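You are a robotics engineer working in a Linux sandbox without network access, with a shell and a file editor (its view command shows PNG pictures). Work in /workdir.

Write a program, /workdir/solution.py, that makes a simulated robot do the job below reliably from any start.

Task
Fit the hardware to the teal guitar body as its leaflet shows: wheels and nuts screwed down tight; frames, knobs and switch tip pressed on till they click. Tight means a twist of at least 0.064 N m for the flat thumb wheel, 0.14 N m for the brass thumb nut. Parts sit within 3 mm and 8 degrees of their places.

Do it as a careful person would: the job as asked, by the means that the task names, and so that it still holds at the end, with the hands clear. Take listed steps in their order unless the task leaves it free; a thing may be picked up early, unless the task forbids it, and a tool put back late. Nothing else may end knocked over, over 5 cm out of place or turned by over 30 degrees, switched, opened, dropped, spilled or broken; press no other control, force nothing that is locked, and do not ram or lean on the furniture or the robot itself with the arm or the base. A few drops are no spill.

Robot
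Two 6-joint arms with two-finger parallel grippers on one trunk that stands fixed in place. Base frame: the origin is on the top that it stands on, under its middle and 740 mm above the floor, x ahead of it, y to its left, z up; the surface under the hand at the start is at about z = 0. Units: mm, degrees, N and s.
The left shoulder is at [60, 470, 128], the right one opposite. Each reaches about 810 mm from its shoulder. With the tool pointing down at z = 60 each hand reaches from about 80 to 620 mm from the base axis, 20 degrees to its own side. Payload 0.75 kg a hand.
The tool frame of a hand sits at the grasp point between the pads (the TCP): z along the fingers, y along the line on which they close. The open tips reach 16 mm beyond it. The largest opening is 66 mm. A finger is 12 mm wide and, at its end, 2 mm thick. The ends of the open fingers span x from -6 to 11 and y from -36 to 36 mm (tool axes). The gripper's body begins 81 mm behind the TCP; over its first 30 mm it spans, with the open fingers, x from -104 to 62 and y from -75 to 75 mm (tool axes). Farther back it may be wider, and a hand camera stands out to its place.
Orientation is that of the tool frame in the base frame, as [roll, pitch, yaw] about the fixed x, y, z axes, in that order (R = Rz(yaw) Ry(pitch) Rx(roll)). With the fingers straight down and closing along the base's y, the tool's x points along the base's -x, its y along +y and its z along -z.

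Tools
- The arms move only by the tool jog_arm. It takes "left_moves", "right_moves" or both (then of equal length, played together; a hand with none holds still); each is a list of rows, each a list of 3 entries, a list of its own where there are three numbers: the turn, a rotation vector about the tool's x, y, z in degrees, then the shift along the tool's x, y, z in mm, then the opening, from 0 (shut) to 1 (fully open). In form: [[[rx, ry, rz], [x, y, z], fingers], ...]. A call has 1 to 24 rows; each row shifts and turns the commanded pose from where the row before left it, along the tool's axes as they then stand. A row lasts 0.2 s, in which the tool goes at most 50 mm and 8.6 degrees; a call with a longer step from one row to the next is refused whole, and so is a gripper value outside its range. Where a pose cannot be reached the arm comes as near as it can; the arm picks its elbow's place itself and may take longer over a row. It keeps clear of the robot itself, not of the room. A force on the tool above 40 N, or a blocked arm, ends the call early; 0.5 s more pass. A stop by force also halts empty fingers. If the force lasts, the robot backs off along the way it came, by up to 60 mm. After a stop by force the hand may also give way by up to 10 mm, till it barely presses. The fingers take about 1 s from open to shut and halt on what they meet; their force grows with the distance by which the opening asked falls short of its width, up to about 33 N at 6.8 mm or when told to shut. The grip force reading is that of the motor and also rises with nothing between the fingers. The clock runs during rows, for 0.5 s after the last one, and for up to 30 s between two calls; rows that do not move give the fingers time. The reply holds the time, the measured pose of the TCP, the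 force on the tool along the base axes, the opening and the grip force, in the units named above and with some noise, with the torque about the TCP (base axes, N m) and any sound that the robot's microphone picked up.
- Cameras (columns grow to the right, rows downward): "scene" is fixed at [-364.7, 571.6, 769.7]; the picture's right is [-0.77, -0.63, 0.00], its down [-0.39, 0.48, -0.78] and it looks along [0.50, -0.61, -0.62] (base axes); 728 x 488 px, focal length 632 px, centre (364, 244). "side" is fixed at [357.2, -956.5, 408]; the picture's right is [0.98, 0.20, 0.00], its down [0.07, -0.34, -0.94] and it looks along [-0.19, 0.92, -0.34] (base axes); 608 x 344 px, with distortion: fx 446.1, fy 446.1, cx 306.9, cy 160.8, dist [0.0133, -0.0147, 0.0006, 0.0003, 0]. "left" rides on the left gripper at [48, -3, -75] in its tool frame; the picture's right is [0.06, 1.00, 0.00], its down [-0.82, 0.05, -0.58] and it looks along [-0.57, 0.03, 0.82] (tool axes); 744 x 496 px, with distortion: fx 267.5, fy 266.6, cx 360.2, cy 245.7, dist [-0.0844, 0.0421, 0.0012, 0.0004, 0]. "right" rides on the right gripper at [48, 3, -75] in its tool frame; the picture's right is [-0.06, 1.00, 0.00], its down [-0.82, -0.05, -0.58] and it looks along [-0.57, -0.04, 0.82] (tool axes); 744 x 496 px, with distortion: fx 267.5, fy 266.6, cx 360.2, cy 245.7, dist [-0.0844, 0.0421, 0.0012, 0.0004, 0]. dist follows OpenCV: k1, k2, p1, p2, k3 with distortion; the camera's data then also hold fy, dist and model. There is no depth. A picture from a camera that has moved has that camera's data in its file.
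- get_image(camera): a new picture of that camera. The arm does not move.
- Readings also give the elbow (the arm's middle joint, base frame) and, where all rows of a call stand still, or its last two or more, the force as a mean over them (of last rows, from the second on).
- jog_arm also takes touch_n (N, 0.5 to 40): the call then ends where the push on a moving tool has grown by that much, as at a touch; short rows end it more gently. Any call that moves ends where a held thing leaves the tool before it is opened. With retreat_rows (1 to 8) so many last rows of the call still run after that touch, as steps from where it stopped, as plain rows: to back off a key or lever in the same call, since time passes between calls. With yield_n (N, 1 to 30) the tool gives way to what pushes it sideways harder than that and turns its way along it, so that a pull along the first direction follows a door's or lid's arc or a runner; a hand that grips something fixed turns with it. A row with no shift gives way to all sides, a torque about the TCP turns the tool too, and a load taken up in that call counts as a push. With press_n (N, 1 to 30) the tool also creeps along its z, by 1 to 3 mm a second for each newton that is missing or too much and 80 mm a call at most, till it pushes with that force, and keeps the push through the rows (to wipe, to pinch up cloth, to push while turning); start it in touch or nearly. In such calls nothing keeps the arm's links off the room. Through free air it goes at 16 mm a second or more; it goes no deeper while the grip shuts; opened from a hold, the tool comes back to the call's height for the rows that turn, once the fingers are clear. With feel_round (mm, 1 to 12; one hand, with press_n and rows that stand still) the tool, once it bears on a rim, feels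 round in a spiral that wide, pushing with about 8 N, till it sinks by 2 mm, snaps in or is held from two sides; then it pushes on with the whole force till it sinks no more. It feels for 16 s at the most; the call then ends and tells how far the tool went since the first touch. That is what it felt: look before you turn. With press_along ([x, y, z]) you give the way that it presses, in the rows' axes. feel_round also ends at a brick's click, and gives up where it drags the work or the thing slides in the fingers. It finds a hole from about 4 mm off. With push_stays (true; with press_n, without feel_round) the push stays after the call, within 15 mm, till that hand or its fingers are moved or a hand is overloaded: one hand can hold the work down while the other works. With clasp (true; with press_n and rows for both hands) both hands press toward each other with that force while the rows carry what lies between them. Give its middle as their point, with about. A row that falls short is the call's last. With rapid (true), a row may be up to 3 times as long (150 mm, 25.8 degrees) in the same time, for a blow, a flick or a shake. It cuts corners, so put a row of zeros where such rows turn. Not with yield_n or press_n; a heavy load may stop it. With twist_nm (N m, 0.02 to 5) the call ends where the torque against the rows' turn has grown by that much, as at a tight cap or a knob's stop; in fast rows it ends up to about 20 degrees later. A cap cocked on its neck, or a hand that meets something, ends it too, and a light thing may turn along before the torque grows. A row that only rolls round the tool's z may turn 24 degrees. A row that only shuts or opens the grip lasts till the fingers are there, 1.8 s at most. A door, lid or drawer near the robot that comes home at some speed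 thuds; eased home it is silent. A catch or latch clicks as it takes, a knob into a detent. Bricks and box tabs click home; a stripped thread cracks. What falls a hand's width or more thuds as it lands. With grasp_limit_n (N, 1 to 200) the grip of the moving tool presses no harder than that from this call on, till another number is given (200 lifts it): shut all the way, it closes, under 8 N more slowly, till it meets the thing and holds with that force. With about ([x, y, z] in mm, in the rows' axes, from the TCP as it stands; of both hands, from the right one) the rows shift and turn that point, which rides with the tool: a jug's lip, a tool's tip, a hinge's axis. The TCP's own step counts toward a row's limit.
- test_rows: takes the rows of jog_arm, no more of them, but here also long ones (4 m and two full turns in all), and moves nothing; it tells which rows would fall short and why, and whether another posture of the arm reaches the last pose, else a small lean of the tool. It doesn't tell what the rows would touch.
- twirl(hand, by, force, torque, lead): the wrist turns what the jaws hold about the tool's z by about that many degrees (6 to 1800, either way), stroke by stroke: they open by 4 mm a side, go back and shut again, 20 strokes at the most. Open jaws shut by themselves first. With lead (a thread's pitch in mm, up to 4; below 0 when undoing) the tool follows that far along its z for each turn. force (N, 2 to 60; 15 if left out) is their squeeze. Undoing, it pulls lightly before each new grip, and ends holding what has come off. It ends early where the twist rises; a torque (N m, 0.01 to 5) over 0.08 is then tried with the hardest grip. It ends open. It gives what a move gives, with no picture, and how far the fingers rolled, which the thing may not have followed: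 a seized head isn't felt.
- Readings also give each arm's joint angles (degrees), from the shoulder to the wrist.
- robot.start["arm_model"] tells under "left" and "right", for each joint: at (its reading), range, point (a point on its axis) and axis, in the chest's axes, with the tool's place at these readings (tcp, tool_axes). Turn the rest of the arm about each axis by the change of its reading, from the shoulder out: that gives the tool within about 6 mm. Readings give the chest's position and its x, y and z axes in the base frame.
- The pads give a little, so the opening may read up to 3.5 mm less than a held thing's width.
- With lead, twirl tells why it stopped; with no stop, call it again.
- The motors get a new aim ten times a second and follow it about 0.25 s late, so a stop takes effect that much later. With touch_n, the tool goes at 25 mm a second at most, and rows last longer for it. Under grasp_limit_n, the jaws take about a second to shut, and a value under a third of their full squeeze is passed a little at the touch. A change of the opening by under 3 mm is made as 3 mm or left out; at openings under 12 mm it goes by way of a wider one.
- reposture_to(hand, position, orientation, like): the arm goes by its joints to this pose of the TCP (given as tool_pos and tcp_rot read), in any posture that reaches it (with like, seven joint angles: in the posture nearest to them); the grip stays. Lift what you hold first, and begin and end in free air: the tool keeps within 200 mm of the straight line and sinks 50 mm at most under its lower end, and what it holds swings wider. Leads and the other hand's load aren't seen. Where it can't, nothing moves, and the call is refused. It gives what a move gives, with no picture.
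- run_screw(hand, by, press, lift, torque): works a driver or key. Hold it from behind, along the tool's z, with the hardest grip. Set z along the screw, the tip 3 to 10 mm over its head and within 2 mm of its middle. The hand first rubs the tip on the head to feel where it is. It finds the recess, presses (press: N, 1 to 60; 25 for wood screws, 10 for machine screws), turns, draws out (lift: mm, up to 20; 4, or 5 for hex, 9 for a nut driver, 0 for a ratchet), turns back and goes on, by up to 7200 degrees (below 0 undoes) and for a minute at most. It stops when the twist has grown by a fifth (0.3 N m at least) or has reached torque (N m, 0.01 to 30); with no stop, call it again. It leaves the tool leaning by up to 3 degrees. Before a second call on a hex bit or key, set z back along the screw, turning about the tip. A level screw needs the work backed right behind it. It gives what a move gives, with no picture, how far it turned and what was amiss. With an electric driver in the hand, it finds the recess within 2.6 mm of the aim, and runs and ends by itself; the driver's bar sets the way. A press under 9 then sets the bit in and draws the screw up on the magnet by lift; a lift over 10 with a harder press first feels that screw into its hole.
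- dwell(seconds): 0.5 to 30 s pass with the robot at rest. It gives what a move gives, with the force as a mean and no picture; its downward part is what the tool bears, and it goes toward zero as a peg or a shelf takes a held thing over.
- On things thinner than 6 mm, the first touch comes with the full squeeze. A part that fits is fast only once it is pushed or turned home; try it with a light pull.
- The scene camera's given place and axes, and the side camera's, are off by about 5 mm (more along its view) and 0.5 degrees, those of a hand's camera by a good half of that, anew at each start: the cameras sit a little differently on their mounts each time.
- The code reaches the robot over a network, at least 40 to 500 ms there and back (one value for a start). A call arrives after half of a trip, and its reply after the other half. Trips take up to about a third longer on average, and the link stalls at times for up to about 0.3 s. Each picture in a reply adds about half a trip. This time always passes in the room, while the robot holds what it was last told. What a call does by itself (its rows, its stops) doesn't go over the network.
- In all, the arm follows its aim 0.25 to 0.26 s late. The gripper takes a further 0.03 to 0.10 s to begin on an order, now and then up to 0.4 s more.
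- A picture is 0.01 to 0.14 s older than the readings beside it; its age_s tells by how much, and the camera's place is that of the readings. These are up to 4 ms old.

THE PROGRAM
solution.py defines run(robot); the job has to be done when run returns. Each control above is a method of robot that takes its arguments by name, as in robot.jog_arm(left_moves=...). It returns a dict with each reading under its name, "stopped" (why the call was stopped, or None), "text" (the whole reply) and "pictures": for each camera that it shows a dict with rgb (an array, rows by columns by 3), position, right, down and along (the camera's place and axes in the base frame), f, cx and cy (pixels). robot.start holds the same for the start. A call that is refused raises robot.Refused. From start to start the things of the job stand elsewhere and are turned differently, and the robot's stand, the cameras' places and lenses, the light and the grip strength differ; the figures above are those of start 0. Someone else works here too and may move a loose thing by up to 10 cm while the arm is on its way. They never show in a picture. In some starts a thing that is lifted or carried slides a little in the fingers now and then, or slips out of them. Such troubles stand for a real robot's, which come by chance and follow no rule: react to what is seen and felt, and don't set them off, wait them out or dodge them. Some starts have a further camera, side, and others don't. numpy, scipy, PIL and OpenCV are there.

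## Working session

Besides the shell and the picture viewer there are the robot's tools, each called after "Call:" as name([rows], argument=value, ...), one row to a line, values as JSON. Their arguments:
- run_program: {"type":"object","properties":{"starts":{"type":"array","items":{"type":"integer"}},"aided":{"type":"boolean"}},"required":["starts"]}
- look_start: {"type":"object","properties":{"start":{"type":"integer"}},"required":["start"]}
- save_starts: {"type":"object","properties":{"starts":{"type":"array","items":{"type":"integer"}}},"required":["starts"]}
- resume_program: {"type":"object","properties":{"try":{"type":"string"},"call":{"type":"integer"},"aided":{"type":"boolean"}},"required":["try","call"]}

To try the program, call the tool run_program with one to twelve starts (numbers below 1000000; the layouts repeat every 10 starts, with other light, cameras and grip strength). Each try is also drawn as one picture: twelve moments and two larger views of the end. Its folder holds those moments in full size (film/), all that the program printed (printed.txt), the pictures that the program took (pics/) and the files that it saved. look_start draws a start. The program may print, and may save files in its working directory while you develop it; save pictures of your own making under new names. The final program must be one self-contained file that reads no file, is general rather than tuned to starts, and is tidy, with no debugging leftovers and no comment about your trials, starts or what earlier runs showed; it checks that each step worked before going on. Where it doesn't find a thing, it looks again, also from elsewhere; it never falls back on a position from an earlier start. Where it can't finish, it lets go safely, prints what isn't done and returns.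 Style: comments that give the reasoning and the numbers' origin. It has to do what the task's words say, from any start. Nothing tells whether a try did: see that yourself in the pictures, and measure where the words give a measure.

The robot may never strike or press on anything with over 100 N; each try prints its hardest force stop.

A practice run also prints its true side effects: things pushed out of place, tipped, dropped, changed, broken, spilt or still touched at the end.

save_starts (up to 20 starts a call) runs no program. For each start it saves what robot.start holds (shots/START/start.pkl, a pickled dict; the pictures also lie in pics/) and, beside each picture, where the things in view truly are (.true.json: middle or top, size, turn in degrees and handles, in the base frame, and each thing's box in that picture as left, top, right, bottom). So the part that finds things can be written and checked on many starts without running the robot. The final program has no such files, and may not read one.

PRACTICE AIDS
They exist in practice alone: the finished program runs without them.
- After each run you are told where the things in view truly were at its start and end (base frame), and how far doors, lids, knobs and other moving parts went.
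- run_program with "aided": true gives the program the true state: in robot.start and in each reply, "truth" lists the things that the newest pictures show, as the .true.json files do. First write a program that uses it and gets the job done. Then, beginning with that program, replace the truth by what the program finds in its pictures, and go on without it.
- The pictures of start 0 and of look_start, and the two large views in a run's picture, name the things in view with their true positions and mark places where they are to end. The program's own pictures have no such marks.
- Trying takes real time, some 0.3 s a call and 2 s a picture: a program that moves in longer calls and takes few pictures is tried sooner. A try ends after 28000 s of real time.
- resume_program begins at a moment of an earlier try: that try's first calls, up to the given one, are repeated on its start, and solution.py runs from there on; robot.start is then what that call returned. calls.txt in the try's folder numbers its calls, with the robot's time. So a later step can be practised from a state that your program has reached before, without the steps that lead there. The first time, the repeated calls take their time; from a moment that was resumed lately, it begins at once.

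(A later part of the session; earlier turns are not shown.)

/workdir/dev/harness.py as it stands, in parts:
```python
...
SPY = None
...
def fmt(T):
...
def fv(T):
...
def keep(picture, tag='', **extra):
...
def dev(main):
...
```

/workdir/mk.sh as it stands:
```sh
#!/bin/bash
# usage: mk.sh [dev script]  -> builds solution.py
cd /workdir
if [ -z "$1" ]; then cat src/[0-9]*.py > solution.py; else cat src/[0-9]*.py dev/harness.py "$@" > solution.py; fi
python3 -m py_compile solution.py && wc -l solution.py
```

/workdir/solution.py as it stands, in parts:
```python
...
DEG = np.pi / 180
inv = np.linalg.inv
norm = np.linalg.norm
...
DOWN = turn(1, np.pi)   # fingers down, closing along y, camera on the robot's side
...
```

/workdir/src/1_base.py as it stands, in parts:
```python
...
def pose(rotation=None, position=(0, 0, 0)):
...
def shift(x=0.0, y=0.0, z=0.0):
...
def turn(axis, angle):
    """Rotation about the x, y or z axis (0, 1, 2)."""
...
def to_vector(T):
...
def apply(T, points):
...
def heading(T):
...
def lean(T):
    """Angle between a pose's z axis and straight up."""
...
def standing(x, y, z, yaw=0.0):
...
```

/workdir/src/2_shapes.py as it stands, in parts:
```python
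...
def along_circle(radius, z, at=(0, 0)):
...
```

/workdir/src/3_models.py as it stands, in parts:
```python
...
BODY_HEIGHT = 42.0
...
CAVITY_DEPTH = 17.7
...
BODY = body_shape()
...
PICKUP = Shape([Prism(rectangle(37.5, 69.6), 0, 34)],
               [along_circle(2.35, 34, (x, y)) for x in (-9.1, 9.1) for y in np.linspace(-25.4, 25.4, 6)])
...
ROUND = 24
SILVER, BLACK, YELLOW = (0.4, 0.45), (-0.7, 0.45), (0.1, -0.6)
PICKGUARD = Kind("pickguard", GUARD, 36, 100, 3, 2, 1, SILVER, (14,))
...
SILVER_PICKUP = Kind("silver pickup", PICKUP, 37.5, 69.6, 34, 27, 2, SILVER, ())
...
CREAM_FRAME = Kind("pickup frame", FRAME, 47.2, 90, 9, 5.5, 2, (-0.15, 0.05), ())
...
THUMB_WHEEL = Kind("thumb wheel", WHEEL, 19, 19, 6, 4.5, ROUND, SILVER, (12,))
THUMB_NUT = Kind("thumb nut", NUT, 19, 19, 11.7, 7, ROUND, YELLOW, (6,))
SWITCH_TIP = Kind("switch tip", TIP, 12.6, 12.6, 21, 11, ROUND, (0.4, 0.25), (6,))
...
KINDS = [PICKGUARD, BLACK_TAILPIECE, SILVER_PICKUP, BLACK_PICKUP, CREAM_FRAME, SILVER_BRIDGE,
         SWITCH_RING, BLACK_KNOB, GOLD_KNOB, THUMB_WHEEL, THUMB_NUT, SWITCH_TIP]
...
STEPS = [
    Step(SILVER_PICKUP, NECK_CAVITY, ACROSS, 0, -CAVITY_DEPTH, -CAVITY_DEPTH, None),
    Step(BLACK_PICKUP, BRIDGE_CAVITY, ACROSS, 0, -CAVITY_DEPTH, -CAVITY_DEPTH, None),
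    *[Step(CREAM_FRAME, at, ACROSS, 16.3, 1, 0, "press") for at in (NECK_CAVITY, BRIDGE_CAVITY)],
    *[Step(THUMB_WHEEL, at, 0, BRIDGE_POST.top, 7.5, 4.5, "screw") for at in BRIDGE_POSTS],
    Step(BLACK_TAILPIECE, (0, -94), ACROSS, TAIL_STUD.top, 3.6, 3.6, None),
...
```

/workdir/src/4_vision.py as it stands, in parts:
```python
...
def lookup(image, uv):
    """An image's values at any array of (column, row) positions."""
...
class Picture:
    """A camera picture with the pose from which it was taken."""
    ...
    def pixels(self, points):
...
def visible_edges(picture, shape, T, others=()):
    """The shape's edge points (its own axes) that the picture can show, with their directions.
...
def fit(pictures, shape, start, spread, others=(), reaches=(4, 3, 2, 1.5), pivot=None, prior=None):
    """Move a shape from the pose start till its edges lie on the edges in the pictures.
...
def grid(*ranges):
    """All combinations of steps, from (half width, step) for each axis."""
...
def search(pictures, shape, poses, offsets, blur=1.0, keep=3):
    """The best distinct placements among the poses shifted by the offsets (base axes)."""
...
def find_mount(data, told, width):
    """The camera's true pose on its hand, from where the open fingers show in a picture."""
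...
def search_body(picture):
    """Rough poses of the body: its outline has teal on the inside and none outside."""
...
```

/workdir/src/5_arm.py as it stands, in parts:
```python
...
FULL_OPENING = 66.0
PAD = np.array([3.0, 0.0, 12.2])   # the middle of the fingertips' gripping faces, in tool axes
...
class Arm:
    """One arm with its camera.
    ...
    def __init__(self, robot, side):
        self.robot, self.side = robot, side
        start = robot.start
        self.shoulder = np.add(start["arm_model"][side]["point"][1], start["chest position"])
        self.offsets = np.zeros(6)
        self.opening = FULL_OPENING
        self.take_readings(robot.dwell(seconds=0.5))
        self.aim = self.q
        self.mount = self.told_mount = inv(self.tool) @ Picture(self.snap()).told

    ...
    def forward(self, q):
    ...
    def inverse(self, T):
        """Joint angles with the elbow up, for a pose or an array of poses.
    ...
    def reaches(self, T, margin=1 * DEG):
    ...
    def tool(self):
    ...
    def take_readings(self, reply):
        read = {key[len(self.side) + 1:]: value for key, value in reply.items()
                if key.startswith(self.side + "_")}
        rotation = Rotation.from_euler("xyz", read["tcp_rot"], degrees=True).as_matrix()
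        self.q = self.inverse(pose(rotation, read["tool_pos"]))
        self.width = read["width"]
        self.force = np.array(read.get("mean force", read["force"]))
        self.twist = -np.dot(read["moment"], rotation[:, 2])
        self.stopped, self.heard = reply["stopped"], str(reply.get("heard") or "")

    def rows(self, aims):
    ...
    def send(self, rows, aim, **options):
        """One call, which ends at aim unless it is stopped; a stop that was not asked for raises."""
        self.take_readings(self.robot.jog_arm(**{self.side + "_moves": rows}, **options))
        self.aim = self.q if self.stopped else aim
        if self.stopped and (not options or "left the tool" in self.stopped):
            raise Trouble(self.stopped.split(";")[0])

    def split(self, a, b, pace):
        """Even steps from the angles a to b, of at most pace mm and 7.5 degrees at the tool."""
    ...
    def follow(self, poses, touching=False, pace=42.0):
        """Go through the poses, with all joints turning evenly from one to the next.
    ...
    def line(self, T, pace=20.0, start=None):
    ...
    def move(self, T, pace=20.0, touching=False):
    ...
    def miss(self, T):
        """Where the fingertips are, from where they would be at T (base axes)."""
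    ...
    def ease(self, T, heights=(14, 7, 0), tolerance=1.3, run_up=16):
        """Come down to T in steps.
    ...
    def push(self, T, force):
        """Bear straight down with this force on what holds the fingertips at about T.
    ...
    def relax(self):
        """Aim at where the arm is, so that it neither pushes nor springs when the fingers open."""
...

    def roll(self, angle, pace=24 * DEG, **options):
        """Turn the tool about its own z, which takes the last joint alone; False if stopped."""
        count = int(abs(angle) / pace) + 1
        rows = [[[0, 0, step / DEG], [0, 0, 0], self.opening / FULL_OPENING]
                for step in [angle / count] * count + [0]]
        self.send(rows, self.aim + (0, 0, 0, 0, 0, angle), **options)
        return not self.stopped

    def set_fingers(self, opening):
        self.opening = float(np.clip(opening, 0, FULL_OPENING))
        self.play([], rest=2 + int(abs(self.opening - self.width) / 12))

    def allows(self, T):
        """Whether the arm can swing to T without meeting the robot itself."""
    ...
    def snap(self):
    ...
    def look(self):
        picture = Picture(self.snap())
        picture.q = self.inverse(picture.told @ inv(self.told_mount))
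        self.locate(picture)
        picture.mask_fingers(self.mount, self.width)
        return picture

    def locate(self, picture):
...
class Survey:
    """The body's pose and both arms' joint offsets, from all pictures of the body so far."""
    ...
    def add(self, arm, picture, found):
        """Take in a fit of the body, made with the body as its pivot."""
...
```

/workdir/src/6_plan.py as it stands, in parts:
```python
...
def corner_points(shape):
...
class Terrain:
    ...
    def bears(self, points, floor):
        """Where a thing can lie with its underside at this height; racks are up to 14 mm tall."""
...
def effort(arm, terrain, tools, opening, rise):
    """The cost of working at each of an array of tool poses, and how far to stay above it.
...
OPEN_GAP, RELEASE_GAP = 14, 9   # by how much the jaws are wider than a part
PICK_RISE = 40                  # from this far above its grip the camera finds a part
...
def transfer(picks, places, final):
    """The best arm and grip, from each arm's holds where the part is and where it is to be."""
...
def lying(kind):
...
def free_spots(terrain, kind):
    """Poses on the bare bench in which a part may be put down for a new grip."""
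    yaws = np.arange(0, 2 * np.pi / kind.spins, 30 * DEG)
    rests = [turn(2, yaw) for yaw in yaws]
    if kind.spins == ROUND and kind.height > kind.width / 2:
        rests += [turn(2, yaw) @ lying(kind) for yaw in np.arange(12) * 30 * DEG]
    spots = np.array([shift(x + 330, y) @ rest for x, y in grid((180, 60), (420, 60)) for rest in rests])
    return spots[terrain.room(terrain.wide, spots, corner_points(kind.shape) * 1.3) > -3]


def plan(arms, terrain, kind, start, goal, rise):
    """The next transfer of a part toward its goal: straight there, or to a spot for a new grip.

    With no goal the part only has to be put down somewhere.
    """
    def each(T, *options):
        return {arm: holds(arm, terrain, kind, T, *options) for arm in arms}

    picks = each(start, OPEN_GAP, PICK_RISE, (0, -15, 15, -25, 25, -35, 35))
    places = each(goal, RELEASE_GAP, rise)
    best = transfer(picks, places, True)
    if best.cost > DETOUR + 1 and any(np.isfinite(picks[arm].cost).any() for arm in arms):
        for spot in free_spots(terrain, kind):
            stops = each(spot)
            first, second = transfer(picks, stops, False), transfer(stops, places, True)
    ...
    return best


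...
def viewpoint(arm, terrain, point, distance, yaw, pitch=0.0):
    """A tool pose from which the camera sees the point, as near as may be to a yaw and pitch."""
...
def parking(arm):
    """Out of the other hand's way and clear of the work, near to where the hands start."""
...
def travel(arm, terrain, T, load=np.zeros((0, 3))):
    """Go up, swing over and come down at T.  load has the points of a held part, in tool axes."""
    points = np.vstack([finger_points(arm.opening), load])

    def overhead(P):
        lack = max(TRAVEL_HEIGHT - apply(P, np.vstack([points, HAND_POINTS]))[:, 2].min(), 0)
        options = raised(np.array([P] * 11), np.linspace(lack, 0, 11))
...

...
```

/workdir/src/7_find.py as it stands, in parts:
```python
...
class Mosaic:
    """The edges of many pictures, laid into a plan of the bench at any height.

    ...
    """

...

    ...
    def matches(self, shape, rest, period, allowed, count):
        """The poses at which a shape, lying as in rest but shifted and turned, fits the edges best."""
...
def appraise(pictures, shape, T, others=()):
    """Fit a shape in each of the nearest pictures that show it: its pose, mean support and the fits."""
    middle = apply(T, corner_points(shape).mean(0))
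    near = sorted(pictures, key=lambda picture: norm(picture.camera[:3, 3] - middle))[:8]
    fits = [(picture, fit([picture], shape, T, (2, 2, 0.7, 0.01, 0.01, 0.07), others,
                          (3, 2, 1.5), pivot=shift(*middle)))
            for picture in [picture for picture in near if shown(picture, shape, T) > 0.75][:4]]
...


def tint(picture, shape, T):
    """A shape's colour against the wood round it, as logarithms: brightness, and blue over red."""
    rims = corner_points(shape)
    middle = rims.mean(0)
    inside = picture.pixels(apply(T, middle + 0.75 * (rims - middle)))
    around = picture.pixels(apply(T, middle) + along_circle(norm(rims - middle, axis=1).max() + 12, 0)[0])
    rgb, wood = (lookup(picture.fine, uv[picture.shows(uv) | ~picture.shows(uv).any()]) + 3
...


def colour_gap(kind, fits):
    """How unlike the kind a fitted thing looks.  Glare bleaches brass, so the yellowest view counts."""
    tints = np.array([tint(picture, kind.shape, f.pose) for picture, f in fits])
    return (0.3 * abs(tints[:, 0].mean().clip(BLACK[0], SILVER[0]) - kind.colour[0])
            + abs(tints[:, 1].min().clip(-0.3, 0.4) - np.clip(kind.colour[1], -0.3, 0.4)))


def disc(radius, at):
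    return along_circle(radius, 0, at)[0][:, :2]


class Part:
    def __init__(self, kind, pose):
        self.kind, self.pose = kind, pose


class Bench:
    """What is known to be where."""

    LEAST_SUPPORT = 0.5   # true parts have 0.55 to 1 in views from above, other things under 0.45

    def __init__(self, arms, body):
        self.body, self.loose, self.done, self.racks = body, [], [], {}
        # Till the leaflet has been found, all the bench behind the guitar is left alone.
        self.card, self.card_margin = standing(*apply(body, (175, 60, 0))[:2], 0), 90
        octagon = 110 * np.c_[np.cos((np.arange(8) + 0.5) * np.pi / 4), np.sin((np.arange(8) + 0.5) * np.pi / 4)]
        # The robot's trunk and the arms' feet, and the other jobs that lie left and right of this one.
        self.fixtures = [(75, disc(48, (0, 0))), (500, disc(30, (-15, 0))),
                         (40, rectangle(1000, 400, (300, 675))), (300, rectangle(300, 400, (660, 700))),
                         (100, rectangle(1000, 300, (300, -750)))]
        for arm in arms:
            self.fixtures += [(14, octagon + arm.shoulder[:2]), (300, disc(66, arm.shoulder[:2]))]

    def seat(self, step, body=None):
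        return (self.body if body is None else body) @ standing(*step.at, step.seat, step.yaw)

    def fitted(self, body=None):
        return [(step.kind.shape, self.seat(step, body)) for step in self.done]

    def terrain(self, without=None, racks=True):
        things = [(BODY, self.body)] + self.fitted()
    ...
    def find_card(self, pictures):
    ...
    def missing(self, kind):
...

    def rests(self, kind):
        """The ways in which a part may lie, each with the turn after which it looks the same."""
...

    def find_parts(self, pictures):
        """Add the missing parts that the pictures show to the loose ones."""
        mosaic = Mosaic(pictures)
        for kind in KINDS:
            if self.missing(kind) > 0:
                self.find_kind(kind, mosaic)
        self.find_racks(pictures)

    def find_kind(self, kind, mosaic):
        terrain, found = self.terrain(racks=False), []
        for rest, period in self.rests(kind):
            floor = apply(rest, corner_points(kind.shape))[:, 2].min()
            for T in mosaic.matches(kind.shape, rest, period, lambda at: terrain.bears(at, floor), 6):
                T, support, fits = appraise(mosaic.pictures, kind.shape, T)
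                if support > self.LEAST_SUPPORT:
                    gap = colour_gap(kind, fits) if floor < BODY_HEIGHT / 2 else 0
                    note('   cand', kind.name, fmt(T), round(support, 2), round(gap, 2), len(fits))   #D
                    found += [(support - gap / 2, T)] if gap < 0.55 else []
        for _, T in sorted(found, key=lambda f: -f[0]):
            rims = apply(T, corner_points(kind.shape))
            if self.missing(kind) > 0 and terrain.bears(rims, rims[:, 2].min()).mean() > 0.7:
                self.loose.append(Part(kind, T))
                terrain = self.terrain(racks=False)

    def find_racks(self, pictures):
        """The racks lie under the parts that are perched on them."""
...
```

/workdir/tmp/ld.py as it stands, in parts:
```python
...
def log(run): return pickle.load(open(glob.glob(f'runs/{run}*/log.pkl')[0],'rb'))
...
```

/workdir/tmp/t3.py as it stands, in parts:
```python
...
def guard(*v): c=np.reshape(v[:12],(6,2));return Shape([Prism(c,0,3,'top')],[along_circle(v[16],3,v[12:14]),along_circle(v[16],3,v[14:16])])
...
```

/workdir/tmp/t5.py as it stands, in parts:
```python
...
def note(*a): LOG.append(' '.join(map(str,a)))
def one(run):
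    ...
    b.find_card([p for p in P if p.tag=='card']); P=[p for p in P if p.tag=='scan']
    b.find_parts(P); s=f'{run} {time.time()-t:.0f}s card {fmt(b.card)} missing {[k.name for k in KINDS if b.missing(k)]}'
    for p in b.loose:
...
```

```bash
cd /workdir; python3 - <<'E'
p='src/7_find.py'; s=open(p).read()
a=s.index('def colour_gap('); b=s.index('def disc(')
s=s[:a]+'''def colour_gap(kind, fits):
    """How unlike the kind a fitted thing looks."""
    if kind.shape is PICKUP:
        # Glare can make a black cover bright, but never over half as bright as its steel poles.
        poles = np.array([points.mean(0) for points, _ in PICKUP.marks])
        cover, steel = ([np.median(lookup(picture.fine, picture.pixels(apply(f.pose, points)))) + 3
                         for picture, f in fits] for points in (poles * (0, 1, 1), poles))
        return float((np.mean(np.divide(cover, steel)) > 0.7) != (kind is SILVER_PICKUP))
    # Glare bleaches brass, so the yellowest view counts.
    tints = np.array([tint(picture, kind.shape, f.pose) for picture, f in fits])
    return (0.3 * abs(tints[:, 0].mean().clip(BLACK[0], SILVER[0]) - kind.colour[0])
            + abs(tints[:, 1].min().clip(-0.3, 0.4) - np.clip(kind.colour[1], -0.3, 0.4)))


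def underside(kind, T):
    return apply(T, corner_points(kind.shape))[:, 2].min()


def middle(kind, T):
    return apply(T, (0, 0, kind.height / 2))


def rests(kind, odd):
    """The ways in which a part may lie, each with the turn after which it looks the same.

    The odd ones are on the guitar, half on a rack's edge, on its side and upside down.
    """
    upright = np.eye(4), 0 if kind.spins == ROUND else 2 * np.pi / kind.spins
    on_side = lying(kind), 2 * np.pi
    usual, period = on_side if kind is SWITCH_TIP else upright
    if not odd:
        return [(shift(z=z) @ usual, period) for z in (*kind.perches, 0)]
    ways = [(shift(z=BODY_HEIGHT) @ usual, period)]
    if kind.spins == ROUND and kind.height > 5:
        other, period = upright if kind is SWITCH_TIP else on_side
        ways += [(shift(z=z) @ other, period) for z in (0, BODY_HEIGHT)]
        for angle in (-20, 20) if kind is SWITCH_TIP else (18, 32):
            tipped = turn(0, angle * DEG) @ usual
            ways.append((shift(z=-underside(kind, tipped)) @ tipped, 2 * np.pi))
    return ways


def spot(picture, kind, T, reach, others=()):
    """Fit a part that lies within reach of the pose T, in a picture from close by."""
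    centre = shift(*middle(kind, T))
    if kind.spins < ROUND:
        yaws = np.arange(-0.6 * reach, 0.6 * reach + 1, 2)
    else:
        yaws = [0] if lean(T) < 8 * DEG or reach < 5 else np.arange(0, 360, 15)
    # From afar it is hard to tell whether a part is on a rack's board, which is 6 mm thick.
    floor = underside(kind, T)
    lifts = [0] if floor > 9 or reach < 5 else [0, 6 if floor < 3 else -6]
    poses = [shift(z=z) @ centre @ turn(2, yaw * DEG) @ inv(centre) @ T for yaw in yaws for z in lifts]
    spin = 1e-4 if kind.spins == ROUND and lean(T) < 8 * DEG else 0.1

    def refit(start, tilt):
        return fit([picture], kind.shape, start, (4, 4, 1.5, tilt, tilt, spin), others,
                   pivot=shift(*middle(kind, start)))

    level = max((refit(start, 0.01) for start in
                 search([picture], kind.shape, poses, grid((reach, 0.8), (reach, 0.8), (0, 1)), keep=5)),
                key=lambda f: f.support)
    tipped = refit(refit(level.pose, 0.15).pose, 0.15)
    return tipped if tipped.support > level.support + 0.08 else level


def squared(kind, grip):
    """A part's pose in the tool's axes once the jaws have squared it up and centred it."""
    centre, axis = apply(grip, (0, 0, kind.grip)), grip[:3, 2]
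    across = grip[:3, 0] * np.sign(grip[1, 0]) if kind.spins < ROUND else (0, 1, 0) - axis[1] * axis
    righting = Rotation.align_vectors([(0, 1, 0)], [across])[0].as_matrix()
    return pose(righting, centre * (1, 0, 1)) @ shift(*-centre) @ grip


def spot_in_hand(picture, kind, grip):
    """Fit a held part.  Between the pads it can only slide, or turn about the closing line."""
    pads = picture.tool @ shift(*PAD)
    spread = np.array([1.2, 0.3, 1.2, 0.015, 0.03, 0.1 if kind is PICKGUARD else 0.015])
    near = fit([picture], kind.shape, picture.tool @ grip, spread, pivot=pads)
    if near.support < 0.9:
        poses = [pads @ turn(1, a * DEG) @ inv(pads) @ picture.tool @ grip for a in range(-24, 25, 4)]
        offsets = grid((9, 0.7), (0, 1), (9, 0.7)) @ pads[:3, :3].T
        far = max((fit([picture], kind.shape, T, spread * (2, 1, 2, 1, 3, 1), pivot=pads)
                   for T in search([picture], kind.shape, poses, offsets)), key=lambda f: f.support)
        if far.support > near.support + 0.1:
            return far
    return near


def spot_body(picture, body, others, reach=0):
    """Fit the body near a pose; others are the things that may hide some of it."""
    starts = [body]
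    if reach:
        starts += search([picture], BODY, [body @ turn(2, a * DEG) for a in range(-4, 5)],
                         grid((reach, 1), (reach, 1), (0, 1)), blur=1.5, keep=2)
    return max((fit([picture], BODY, T, (3, 3, 2, 0.01, 0.01, 0.02), others, (5, 3, 2, 1.5)) for T in starts),
               key=lambda f: f.support)


'''+s[b:]
a=s.index('    def rests(self, kind):'); b=s.index('    def find_racks(')
s=s[:a]+'''    def find_parts(self, pictures):
        """Add the missing parts that the pictures show to the loose ones."""
        mosaic = Mosaic(pictures)
        for odd in (False, True):
            for kind in KINDS:
                if self.missing(kind) > 0:
                    self.find_kind(kind, mosaic, odd)

    def find_kind(self, kind, mosaic, odd):
        terrain, found = self.terrain(racks=False), []
        for rest, period in rests(kind, odd):
            floor = underside(kind, rest)
            for T in mosaic.matches(kind.shape, rest, period, lambda at: terrain.bears(at, floor), 6):
                T, support, fits = appraise(mosaic.pictures, kind.shape, T)
                if support > self.LEAST_SUPPORT and all(norm(middle(kind, T) - at) > 8 for at in self.phantoms):
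                    gap = colour_gap(kind, fits) if floor < BODY_HEIGHT / 2 else 0
                    note('   cand', kind.name, fmt(T), round(support, 2), round(gap, 2), len(fits))   #D
                    found += [(support - gap / 2, T)] if gap < 0.55 else []
        for _, T in sorted(found, key=lambda f: -f[0]):
            rims = apply(T, corner_points(kind.shape))
            if self.missing(kind) > 0 and terrain.bears(rims, rims[:, 2].min()).mean() > 0.8:
                self.loose.append(Part(kind, T))
                terrain = self.terrain(racks=False)

'''+s[b:]
s=s.replace("self.body, self.loose, self.done, self.racks = body, [], [], {}","self.body, self.loose, self.done, self.racks = body, [], [], {}\n        self.phantoms = []   # where a part seemed to be from afar, and was not")
s=s.replace('''    middle = apply(T, corner_points(shape).mean(0))
    near = sorted(pictures, key=lambda picture: norm(picture.camera[:3, 3] - middle))[:8]''','''    centre = apply(T, corner_points(shape).mean(0))
    near = sorted(pictures, key=lambda picture: norm(picture.camera[:3, 3] - centre))[:8]''').replace("(3, 2, 1.5), pivot=shift(*middle)))","(3, 2, 1.5), pivot=shift(*centre)))")
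s=s.replace('''    middle = rims.mean(0)
    inside = picture.pixels(apply(T, middle + 0.75 * (rims - middle)))
    around = picture.pixels(apply(T, middle) + along_circle(norm(rims - middle, axis=1).max() + 12, 0)[0])''','''    centre = rims.mean(0)
    inside = picture.pixels(apply(T, centre + 0.75 * (rims - centre)))
    around = picture.pixels(apply(T, centre) + along_circle(norm(rims - centre, axis=1).max() + 12, 0)[0])''')
open(p,'w').write(s)

p='src/5_arm.py'; s=open(p).read()
s=s.replace('''        self.opening = FULL_OPENING
        self.take_readings''','''        self.opening, self.sounds = FULL_OPENING, []
        self.take_readings''')
s=s.replace('''        self.stopped, self.heard = reply["stopped"], str(reply.get("heard") or "")
''','''        self.stopped = reply["stopped"]
        self.sounds += [str(reply["heard"])] if reply.get("heard") else []
''')
a=s.index('    def roll(self'); b=s.index('    def set_fingers(')
s=s[:a]+'''    def lower(self, T, depth):
        """Sink from T by up to depth, or till the hand bears on something; returns how far it got.

        The aim is never more than 7 mm below the hand, which makes a push of about 5 N.
        """
        sunk = -self.miss(T)[2]
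        while sunk < depth:
            self.move(shift(z=-min(sunk + 7, depth + 3)) @ T, touching=True)
            before, sunk = sunk, -self.miss(T)[2]
            if sunk < before + 3.5:
                break
        return sunk

    def feel(self):
        """Rub a held part round on the rim that it rests on; True if it sank into the hole."""
        self.send(self.rows([self.aim] * 11), self.aim, press_n=5, feel_round=3,
                  press_along=list(-self.tool[2, :3]))
        if self.stopped:
            return "sank" in self.stopped
        # A search that ran out leaves the command far off; giving way brings it back to the hand.
        self.send(self.rows([self.aim] * 9), self.aim, yield_n=1)
        self.aim = self.q
        return False

    def roll(self, angle, **options):
        """Turn about the line through the pads' middle, along the fingers; False if stopped."""
        count, axis = int(abs(angle) / (24 * DEG)) + 1, shift(x=SCREW_AXIS)
        rows = [[[0, 0, step / DEG], [0, 0, 0], self.opening / FULL_OPENING]
                for step in [angle / count] * count + [0]]
        aim = self.inverse(self.forward(self.aim) @ axis @ turn(2, angle) @ inv(axis))
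        self.send(rows, aim, about=[SCREW_AXIS, 0, 0], **options)
        return not self.stopped

'''+s[b:]
s=s.replace('''in tool axes


class Trouble''','''in tool axes
SCREW_AXIS = 2.5                   # tool x of a part that is turned; from the pads' edge they walk off it


class Trouble''')
open(p,'w').write(s)
E
cat > src/8_job.py <<'E'


# ---------------------------------------------------------------- the job

# Body points, camera yaws and distances for the survey; each arm looks at its own half.
SURVEY_VIEWS = {
    "right": [((0, -40), 45, 260), ((0, -70), 100, 200), ((-70, -60), 0, 190), ((30, -60), 60, 165),
              ((-80, -90), 130, 165)],
    "left": [((0, 110), -45, 260), ((0, 90), -100, 200), ((-60, 110), 0, 190), ((50, 120), -60, 165),
             ((-60, 100), -130, 165)]}
STROKE = 160 * DEG    # the last joint turns this far each way, 20 degrees short of its stops
# The twist reading holds up to 0.14 N m of friction; beyond that, these are 1.6 times what is asked or more.
TIGHT = {THUMB_WHEEL: 0.30, THUMB_NUT: 0.36}


def level(T):
    return standing(*T[:2, 3], BODY_HEIGHT, heading(T))


class Job:
    def __init__(self, robot):
        self.robot, self.bench = robot, None
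        self.arms = [Arm(robot, side) for side in ("right", "left")]
        # The arm at work; the kind of part that it holds, if any, and that part's pose in its tool's axes.
        self.arm, self.held, self.grip = self.arms[0], None, None

    # -------- getting about and looking

    def go(self, arm, T):
        """Travel with one arm, after the other has made way."""
        terrain = self.bench.terrain()
        if arm is not self.arm:
            travel(self.arm, terrain, parking(self.arm))
        self.arm = arm
        load = apply(self.grip, corner_points(self.held.shape)) if self.held else np.zeros((0, 3))
        travel(arm, terrain, T, load)

    def view(self, arm, point, distance, yaw=0.0, pitch=0.0):
        """A list with a picture of the point, which is empty if the arm cannot get to see it."""
        if arm is not self.arm:
            self.go(self.arm, parking(self.arm))
        T = viewpoint(arm, self.bench.terrain(), np.array(point, float), distance, yaw, pitch)
        if T is None:
            return []
        self.go(arm, T)
        return [arm.look()]

    def survey(self):
        """Find the cameras' mounts, the body, the joints' offsets and the leaflet."""
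        for arm in self.arms:
            for data in (self.robot.start["pictures"][arm.side], None):
                mount, support = find_mount(data or arm.snap(), arm.told_mount, arm.width)
                note(arm.side, 'mount', round(support, 2), fv(inv(arm.told_mount) @ mount))   #D
                if data:
                    arm.follow([parking(arm)])
                if support > 0.5:
                    arm.mount = mount
                    break
        survey = Survey(self.arms, search_body(Picture(self.robot.get_image(camera="scene")["pictures"]["scene"])))
        self.bench = Bench(self.arms, survey.body)
        card_views = []
        for arm in self.arms:
            sights = 0
            for at, yaw, distance in SURVEY_VIEWS[arm.side] * 2:
                for picture in self.view(arm, apply(survey.body, (*at, 0)), distance, yaw * DEG):
                    found = fit([picture], BODY, survey.body if sights else search_body(picture),
                                [10] * 3 + [0.07] * 3, reaches=(16, 12, 8, 5, 3, 2, 1.5), prior=survey.body)
                    note('survey', arm.side, fv(inv(survey.body) @ found.pose), round(found.support, 2))   #D
                    if found.support > 0.7:
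                        survey.add(arm, picture, found)
                        self.bench.body, sights = level(survey.body), sights + 1
                if sights == len(SURVEY_VIEWS[arm.side]):
                    break
            if sights < 2:
                raise Trouble(f"the {arm.side} hand's camera does not find the guitar")
            side = np.sign(arm.shoulder[1])
            card_views += self.view(arm, (survey.body[0, 3] + 240, 90 * side, 90), 330, -20 * DEG * side, -35 * DEG)
        for picture in card_views:
            picture.arm.locate(picture)
        self.bench.find_card(card_views)
        note('body', fmt(self.bench.body), 'card', fmt(self.bench.card), [arm.offsets / DEG for arm in self.arms])   #D

    def scan(self, yaw=0.0, distance=240):
        """Pictures of the bench on both sides of the guitar, and between it and the trunk."""
        pictures = []
        for arm in sorted(self.arms, key=lambda arm: arm is not self.arm):
            side = np.sign(arm.shoulder[1])
            row = [(x, 305 * side - 25) for x in range(610, 0, -65)]
            for at in row + [(70, 170 * side), (140, 130 * side), (110, 50 * side)]:
                pictures += self.view(arm, (*at, 0), distance, -yaw * side, 15 * DEG)
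        return pictures

    def look_around(self, point):
        """Pictures from all round a point, with the nearer arm."""
        arm = min(self.arms, key=lambda arm: norm(arm.shoulder - point))
        ring = [(50, 0), (0, 50), (-50, 0), (0, -50), (0, 0)]
        return [picture for i, (x, y) in enumerate(ring)
                for picture in self.view(arm, (point[0] + x, point[1] + y, 0), 215, (i % 3 - 1) * 30 * DEG, 10 * DEG)]

    def seek(self, kind):
        """Find a part again: first where it was last seen, then on the guitar, then all over."""
        bench = self.bench
        for pictures in (lambda: self.look_around(self.last_seen.get(kind, bench.body[:3, 3])),
                         lambda: self.look_around(bench.body[:3, 3]) + self.scan(),
                         lambda: self.scan(50 * DEG, 200)):
            bench.find_parts(pictures())
            note('seek', kind.name, [fmt(part.pose) for part in bench.loose if part.kind is kind])   #D
            if any(part.kind is kind for part in bench.loose):
                return
        raise Trouble("it is nowhere to be seen")

    # -------- taking up and putting down

    def plan(self, part, step):
        return plan(self.arms, self.bench.terrain(without=part), step.kind, part.pose,
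                    self.bench.seat(step), step.entry - step.seat + HOVERS[0], step.finish == "screw")

    def fetch(self, step):
        """Get a part into a hand that can fit it, with new grips on the way if need be."""
        for _ in range(8):
            if not any(part.kind is step.kind for part in self.bench.loose):
                self.seek(step.kind)
            way, part = min(((self.plan(part, step), part) for part in self.bench.loose if part.kind is step.kind),
                            key=lambda option: option[0].cost)
            note('plan', part.kind.name, way.arm.side, round(way.cost, 1), fmt(part.pose), 'tool', fmt(way.pick @ DOWN), way.final or fmt(way.goal))   #D
            if not np.isfinite(way.cost):
                raise Trouble("it lies where no hand can take it")
            if self.pick(part, way):
                if way.final:
                    return
                self.put_down([way.goal])
        raise Trouble("it could not be got into a hand")

    def pick(self, part, way):
        """Take up a part; False if a close look calls for a new plan."""
        arm, kind = way.arm, part.kind
        part.pose, hold = way.start, inv(way.start) @ way.pick
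        arm.opening = min(kind.width + OPEN_GAP, FULL_OPENING)
        self.go(arm, shift(z=PICK_RISE) @ way.pick)
        # The scan's pictures place a part to 10 mm, this hand's first one to 1 mm.
        for reach in (14, 3):
            picture = arm.look()
            found = spot(picture, kind, part.pose, reach)
            note('spot', fv(inv(part.pose) @ found.pose), 'z %.1f' % underside(kind, found.pose), round(found.support, 2), found.count)   #D
            crop(picture, [(kind.shape, found.pose)], middle(kind, found.pose), 'spot', P=found.pose)   #D
            if found.support < 0.5:
                self.bench.loose.remove(part)
                self.last_seen[kind] = middle(kind, part.pose)
                return False
            change, part.pose = to_vector(inv(part.pose) @ found.pose), found.pose
            if norm(change[3:]) > 12 * DEG or not arm.reaches(part.pose @ hold):
                return False
            if reach > 3:
                arm.move(shift(z=22) @ part.pose @ hold)
        arm.ease(part.pose @ hold)
        note('at grip', arm.miss(part.pose @ hold))   #D
        arm.set_fingers(0)
        self.held, self.grip = kind, squared(kind, inv(arm.tool) @ part.pose)
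        self.bench.loose.remove(part)
        note('shut', arm.width, arm.miss(part.pose @ hold))   #D
        arm.move(shift(z=30) @ arm.tool, 8)
        self.check_grip()
        return True

    def check_grip(self):
        """The pads give by up to 3.5 mm; jaws that are closer than that hold nothing."""
        self.last_seen[self.held] = apply(self.arm.tool, PAD)
        if self.arm.width < self.held.width - 5:
            raise Trouble("it is not between the fingers")

    def see_held(self):
        """A picture in which the held part's pose between the fingers has been checked."""
        self.check_grip()
        picture = self.arm.look()
        found = spot_in_hand(picture, self.held, self.grip)
        note('in hand', fv(shift(*-PAD) @ inv(picture.tool) @ found.pose @ inv(self.grip) @ shift(*PAD)), round(found.support, 2), found.count, 'w', self.arm.width)   #D
        return picture, inv(picture.tool) @ found.pose, found.support

    def suiting(self, goals, rise):
        """Of these poses for the held part, each turned every way that leaves it the same, the easiest."""
        kind = self.held
        goals = np.array([goal @ turn(2, 2 * np.pi * i / kind.spins) for goal in goals for i in range(kind.spins)])
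        cost, lift = effort(self.arm, self.bench.terrain(), goals @ inv(self.grip), kind.width + RELEASE_GAP, rise)
        return goals[cost.argmin()] if np.isfinite(cost.min()) else None

    def put_down(self, spots=()):
        """Put the held part on the bench, at one of these spots if the grip allows."""
        arm, kind = self.arm, self.held
        self.grip = self.see_held()[1]
        goal = self.suiting(spots, PICK_RISE) if spots else None
        if goal is None:
            goal = self.suiting(free_spots(self.bench.terrain(), kind), PICK_RISE)
        if goal is None:
            raise Trouble("there is no place to put it down")
        self.go(arm, shift(z=30) @ goal @ inv(self.grip))
        self.grip = self.see_held()[1]
        for height in (18, 11):
            arm.move(shift(z=height) @ goal @ inv(self.grip))
        sunk = arm.lower(goal @ inv(self.grip), 12)
        note('put down', fmt(goal), 'sunk %.1f' % sunk)   #D
        self.bench.loose.append(Part(kind, shift(*arm.miss(goal @ inv(self.grip))) @ goal))
        self.let_go()

    def let_go(self):
        arm = self.arm
        arm.relax()
        arm.set_fingers(self.held.width + RELEASE_GAP)
        self.held = None
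        arm.move(shift(z=35) @ arm.tool, 8)

    # -------- fitting

    def see_place(self, picture, step, seat, hiding, reach=0):
        """Where a picture shows the pose seat, which is in the body's axes."""
        body = self.body
        found = spot_body(picture, body, self.bench.fitted(body) + hiding, reach)
        note('  body', fv(inv(body @ seat) @ found.pose @ seat), round(found.support, 2), found.count)   #D
        if found.support < 0.5:
            raise Trouble("the guitar is not where it was")
        self.body, self.bench.body = found.pose, level(found.pose)
        if step.kind is not CREAM_FRAME:
            return self.body @ seat
        # A frame has to go over its pickup, which has a millimetre of play in its cavity.
        pickup = self.body @ seat @ shift(z=-CAVITY_DEPTH)
        found = fit([picture], PICKUP, pickup, (0.7, 0.7, 0.1, 0.003, 0.003, 0.02), hiding, (3, 2, 1.5))
        note('  pickup', fv(inv(pickup) @ found.pose), round(found.support, 2))   #D
        return found.pose @ shift(z=CAVITY_DEPTH)

    def align(self, step):
        """Bring the held part over its place; returns its pose when seated.

        Part and place are measured in one picture, so the arm's own errors drop out.
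        """
        arm, above = self.arm, step.entry - step.seat
        goal = self.suiting([self.bench.seat(step)], above + HOVERS[0])
        if goal is None:
            self.put_down()
            raise Trouble("the grip does not suit the place")
        self.body, seat = self.bench.body, inv(self.bench.body) @ goal
        self.go(arm, shift(z=above + HOVERS[0]) @ goal @ inv(self.grip))
        grip = self.grip
        for height in HOVERS:
            if height < HOVERS[0]:
                arm.move(shift(z=above + height) @ goal @ inv(grip))
            picture, grip, support = self.see_held()
            hiding = [(step.kind.shape, picture.tool @ grip)]
            goal = self.see_place(picture, step, seat, hiding, 12 if height == HOVERS[0] else 0)
        crop(picture, hiding + [(BODY, self.body)] + self.bench.fitted(self.body), middle(step.kind, picture.tool @ grip), 'align', P=picture.tool @ grip, B=self.body)   #D
        self.grip = grip
        if support < 0.4:
            self.put_down()
            raise Trouble("it has turned in the fingers")
        return goal

    def insert(self, step, goal):
        """Lower the held part onto its post or into its cavity, till it rests."""
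        arm, depth = self.arm, step.entry - step.rest
        entry = shift(z=step.entry - step.seat) @ goal @ inv(self.grip)
        arm.ease(shift(z=3) @ entry, heights=(0,))
        note('hover', arm.miss(entry))   #D
        arm.move(shift(z=-6) @ entry, touching=True)
        note('peck', arm.miss(entry), arm.force)   #D
        if arm.miss(entry)[2] > -1.5:
            arm.feel()
            note('felt', arm.miss(entry), arm.force)   #D
        entry = shift(*arm.miss(entry)[:2]) @ entry
        sunk = arm.lower(entry, depth + 1.5)
        note('lowered', arm.miss(entry), 'of', depth, arm.force, truth_of(step, goal))   #D
        if sunk < max(depth - 2.5, 1.5):
            raise Trouble("it did not go onto its place")

    def press(self, step):
        """Push harder and harder till the part clicks; it slides in the fingers from about 28 N."""
        arm, start = self.arm, self.arm.tool
        for force in range(10, 33, 4):
            if not any("snap" in sound or "click" in sound for sound in arm.sounds):
                arm.push(shift(z=arm.miss(start)[2]) @ start, force)
                note('push', force, arm.miss(start), arm.force, arm.width, arm.sounds)   #D
        if not any("snap" in sound or "click" in sound for sound in arm.sounds):
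            raise Trouble("it did not click")

    def regrip(self, step, height):
        """Let go of a part on its thread, turn the hand back and take the part again."""
        arm = self.arm
        arm.relax()
        arm.set_fingers(step.kind.width + (8 if step.kind is THUMB_WHEEL else 13))
        arm.roll(-STROKE - arm.q[5])
        seat = standing(*step.at, height)
        picture = arm.look()
        place = self.see_place(picture, step, seat, [(step.kind.shape, self.body @ seat)], 6)
        T = (place @ standing(0, 0, step.kind.grip, heading(inv(place) @ arm.tool @ DOWN))
             @ DOWN @ shift(-SCREW_AXIS, 0, -PAD[2]))
        note('regrip', arm.miss(T), truth_of(step, place))   #D
        if norm(arm.miss(T)) > 1.8:
            arm.follow([shift(z=z) @ arm.tool for z in (8, 16)])
            arm.ease(T)
        arm.set_fingers(0)
        if abs(arm.width - step.kind.width + 1.5) > 3:
            raise Trouble("the fingers do not find it on its post")

    def screw(self, step):
        """Turn a part down its thread, which has a pitch of 1 mm, and tighten it."""
        arm, left = self.arm, (step.rest - step.seat) * 2 * np.pi
        engaged = False
        # Fast strokes overshoot, so they end 40 degrees before the seat; the twist stop is a guard.
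        while left > 45 * DEG:
            if arm.q[5] > STROKE - 30 * DEG:
                self.regrip(step, step.seat + left / (2 * np.pi))
            before = arm.q[5]
            free = arm.roll(min(STROKE - before, left - 40 * DEG), twist_nm=0.1)
            left -= arm.q[5] - before
            note('stroke left %.0f tw %.2f w %.1f' % (left / DEG, arm.twist, arm.width), arm.force, truth_of(step, arm.tool))   #D
            if not engaged:
                start = arm.tool
                arm.move(shift(z=5) @ start, touching=True)
                note('pull', arm.miss(start))   #D
                if arm.miss(start)[2] > 2.5:
                    raise Trouble("it has not caught its thread")
                arm.relax()
                engaged = True
            if not free and left < np.pi:
                break
        twists = []   #D
        for _ in range(150):
            if arm.q[5] > STROKE:
                self.regrip(step, step.seat)
            arm.roll(3 * DEG)
            twists.append(round(arm.twist, 2))   #D
            if arm.twist > TIGHT[step.kind]:
                note('tight', len(twists), twists[-12:], arm.width, truth_of(step, arm.tool))   #D
                return
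        note('not tight', twists)   #D
        raise Trouble("it does not get tight")

    def inspect(self, step):
        """Check in a picture that the part sits in its place."""
        picture, seat = self.arm.look(), standing(*step.at, step.seat, step.yaw)
        place = self.see_place(picture, step, seat, [(step.kind.shape, self.body @ seat)], 6)
        found = fit([picture], step.kind.shape, place, (1, 1, 2, 0.04, 0.04, 0.03), self.bench.fitted(self.body))
        off = to_vector(inv(place) @ found.pose)
        note('inspect', fv(inv(place) @ found.pose), round(found.support, 2), found.count, truth_of(step, place))   #D
        crop(picture, [(step.kind.shape, found.pose)], middle(step.kind, found.pose), 'done', P=found.pose, B=self.body)   #D

    def do(self, step):
        for attempt in range(4):
            note('=====', STEPS.index(step), step.kind.name, attempt)   #D
            try:
                if not self.held:
                    self.fetch(step)
                self.arm.sounds.clear()
                self.insert(step, self.align(step))
                if step.finish == "press":
                    self.press(step)
                if step.finish == "screw":
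                    self.screw(step)
                self.let_go()
                self.inspect(step)
                self.bench.done.append(step)
                return
            except Trouble as trouble:
                note('TROUBLE', trouble)   #D
                if self.held and (self.arm.width < self.held.width - 5 or 'tight' in str(trouble) or 'click' in str(trouble) or 'find it' in str(trouble)):
                    self.let_go()
                    if 'between' not in str(trouble):
                        self.bench.done.append(step)
                        return
                else:
                    self.arm.relax()
                    self.arm.move(shift(z=30) @ self.arm.tool, 8)
        if self.held:
            self.put_down()

    def run(self, steps):
        self.last_seen = {}
        self.survey()
        pictures = self.scan()
        self.bench.find_parts(pictures)
        self.bench.find_racks(pictures)
        note('missing', [kind.name for kind in KINDS if self.bench.missing(kind)])   #D
        for step in steps:
            self.do(step)
        self.go(self.arm, parking(self.arm))


HOVERS = (32, 18, 9)   # heights over its place from which a held part is looked at
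E
python3 - <<'E'
import os; os.chdir('/workdir')
p='src/5_arm.py'; s=open(p).read()
s=s.replace("        picture.q = self.inverse(picture.told @ inv(self.told_mount))\n","        picture.arm, picture.q = self, self.inverse(picture.told @ inv(self.told_mount))\n")
s=s.replace('''if self.stopped and (not options or "left the tool" in self.stopped):''','''if self.stopped and (set(options) <= {"about"} or "left the tool" in self.stopped):''')
open(p,'w').write(s)
p='src/6_plan.py'; s=open(p).read()
s=s.replace('''def plan(arms, terrain, kind, start, goal, rise):
    """The next transfer of a part toward its goal: straight there, or to a spot for a new grip.

    With no goal the part only has to be put down somewhere.
    """''','''def plan(arms, terrain, kind, start, goal, rise, upright):
    """The next transfer of a part toward its goal: straight there, or to a spot for a new grip.

    upright asks for the fingers to point straight down at the goal.
    """''').replace('''    best = transfer(picks, places, True)
''','''    for there in places.values():
        there.cost[upright & (there.tool[:, 2, 2] > -0.999)] = np.inf
    best = transfer(picks, places, True)
''')
open(p,'w').write(s)
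s=open('dev/harness.py').read()
s+='''
def crop(p, items, at, name, size=360, **extra):
    keep(p, name, **extra); r = max(75, 1.25 * np.abs(p.pixels(apply(items[0][1], corner_points(items[0][0]))) - p.pixels(np.array([at]))).max()) if items else 110
    uv = p.pixels(np.array([at]))[0]; z = size / 2 / r
    M = np.array([[z, 0, z * (r - uv[0])], [0, z, z * (r - uv[1])]])
    im = cv2.warpAffine((255 * (p.lens['rgb'] / 255) ** .7).astype(np.uint8)[:, :, ::-1], M, (size, size), flags=cv2.INTER_CUBIC)
    for k, (shape, T) in enumerate(items[:2]):
        pts, _ = visible_edges(p, shape, T, [it for j, it in enumerate(items) if j != k])
        for u, v in p.pixels(apply(T, pts)) @ M[:, :2].T + M[:, 2]: cv2.circle(im, (int(u * 8), int(v * 8)), 6, [(0, 0, 255), (255, 0, 255)][k], -1, cv2.LINE_AA, 3)
    cv2.putText(im, f'{SPY.n} {name}', (3, 14), 0, .5, (0, 255, 255), 1); cv2.imwrite(f'c_{SPY.n:04d}.jpg', im, [1, 90])
def truth_of(step, T):
    ts = [t for t in SPY.log[-1][3].get('truth') or SPY.last_truth or [] if step.kind.name.split()[-1] == t['name'].split()[-1]]
    if not ts: return ''
    t = min(ts, key=lambda t: norm(np.array(t['centre'][:2]) - T[:2, 3])); return f"T{t['centre'][:2]} yaw {t['yaw']} tilt {t['tilt']} z {t['foot_top_z']}"
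'''
open('dev/harness.py','w').write(s)
open('dev/all.py','w').write("run = dev(lambda robot: Job(robot).run(STEPS))\n")
s=open('tmp/t5.py').read().replace("b.find_parts(P);","b.find_parts(P); b.find_racks(P);"); open('tmp/t5.py','w').write(s)
E
./mk.sh dev/all.py && time python3 tmp/t5.py | cut -c1-170
```

```text
1877 solution.py
017_start0 16s card (523.2 42.8 0.0|0.0 0.0 1.9) missing []
    tip (208.8 -313.4 6.2|90.0 0.0 -120.5)  0.58 0.15 4  0.55 0.15 4  0.68 0.16 4  0.56 0.16 4  0.71 0.16 4  0.72 0.15 4 racks (385.5 -303.3 0.0|0.0 0.0 -93.7) (431.2 233
018_start11 17s card (536.0 7.1 0.0|0.0 0.0 -0.6) missing []
    ?? black knob black guitar knob [6.01 5.65 5.73]
    ?? black knob black guitar knob [ 5.88 -2.36  5.86]
    tip (585.7 -305.5 6.2|90.0 -0.0 -177.4) ) 0.76 0.4 4  0.74 0.41 4  0.82 0.39 4  0.82 0.39 4  0.82 0.39 4 racks (389.3 -309.5 0.0|0.0 0.0 -90.6) (451.2 243.5 0.0|0.0 0
018_start2 16s card (515.6 -26.5 0.0|0.0 0.0 0.8) missing []
    ?? black knob black guitar knob [ 0.62 -0.46  5.75]
    tip (249.0 -282.5 6.3|90.0 0.0 -107.6)  0.51 0.12 4  0.52 0.13 4  0.58 0.14 4  0.56 0.13 4  0.57 0.08 4  0.59 0.17 4  0.55 0.13 4  0.67 0.18 4  0.59 0.13 4 racks (392
018_start13 17s card (508.5 -62.3 0.0|0.0 0.0 0.6) missing []
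    tip (319.2 -393.5 6.1|90.0 0.0 -164.1)  0.57 0.72 1  0.54 0.82 1  0.65 0.05 4  0.55 0.05 4 ) 0.6 0.03 4  0.52 0.36 4 ) 0.5 0.39 4 racks (382.0 -309.6 0.0|0.0 0.0 -90.
018_start4 18s card (517.4 -16.6 0.0|0.0 0.0 2.1) missing []
    tip (362.2 -412.0 12.2|90.0 0.0 -33.3)  0.55 0.04 4  0.69 0.01 4  0.53 0.02 4  0.52 0.16 4 racks (409.4 -333.0 0.0|0.0 0.0 -91.0) (481.2 265.9 0.0|0.0 0.0 63.1)
018_start15 20s card (525.6 57.7 0.0|0.0 0.0 -0.4) missing []
    tip (81.8 -293.8 6.2|90.0 -0.0 -58.1)  0.61 0.03 4  0.62 0.03 4  0.66 0.03 4  0.72 0.03 4
    ?? thumb nut brass thumb nut [-0.89 -3.67  7.05] racks (389.9 -309.5 0.0|0.0 0.0 -90.6) (439.6 224.0 0.0|0.0 0.0 91.1)
018_start6 17s card (520.7 -35.8 0.0|0.0 0.0 -1.0) missing []
    tip (160.5 96.6 12.3|89.9 0.0 -36.0)  0.52 0.01 4  0.56 0.03 4  0.53 0.13 4 ) 0.54 0.4 4 ) 0.53 0.1 4 racks (386.0 -350.9 0.0|0.0 0.0 -82.2) (371.2 229.7 0.0|0.0 0.0 
018_start17 16s card (527.2 -32.0 0.0|0.0 0.0 -1.8) missing []
    ?? black knob black guitar knob [7.81 3.45 5.77]
    tip (155.0 -250.3 6.2|90.0 0.0 -132.9)  0.53 0.04 4  0.57 0.04 4  0.54 0.04 4  0.53 0.03 4  0.53 0.04 4  0.54 0.04 4  0.72 0.03 4  0.72 0.04 4  0.72 0.04 4  0.76 0.04
018_start8 16s card (515.9 -25.4 0.0|0.0 0.0 -0.5) missing []
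    ?? black knob black guitar knob [-5.92 -1.79  5.84]
    ?? black knob black guitar knob [-4.69  0.66  5.62]
    tip (512.9 -282.4 6.2|90.0 0.0 -150.9)  0.54 0.07 4  0.54 0.07 4  0.58 0.06 4  0.51 0.13 4  0.57 0.06 4  0.52 0.06 4 ) 0.6 0.08 4  0.56 0.06 4 racks (352.9 -317.2 0.0
018_start19 16s card (524.8 -28.1 0.0|0.0 0.0 2.2) missing []
    tip (97.9 -365.6 12.2|90.0 0.0 90.8) ) 0.6 0.44 4  0.52 0.45 4  0.58 0.44 4  0.53 0.43 4  0.64 0.44 4  0.68 0.43 4  0.66 0.43 4  0.67 0.44 4  0.57 0.17 4  0.59 0.15 4
real	1m40.422s
user	2m55.698s
sys	0m1.333s
```

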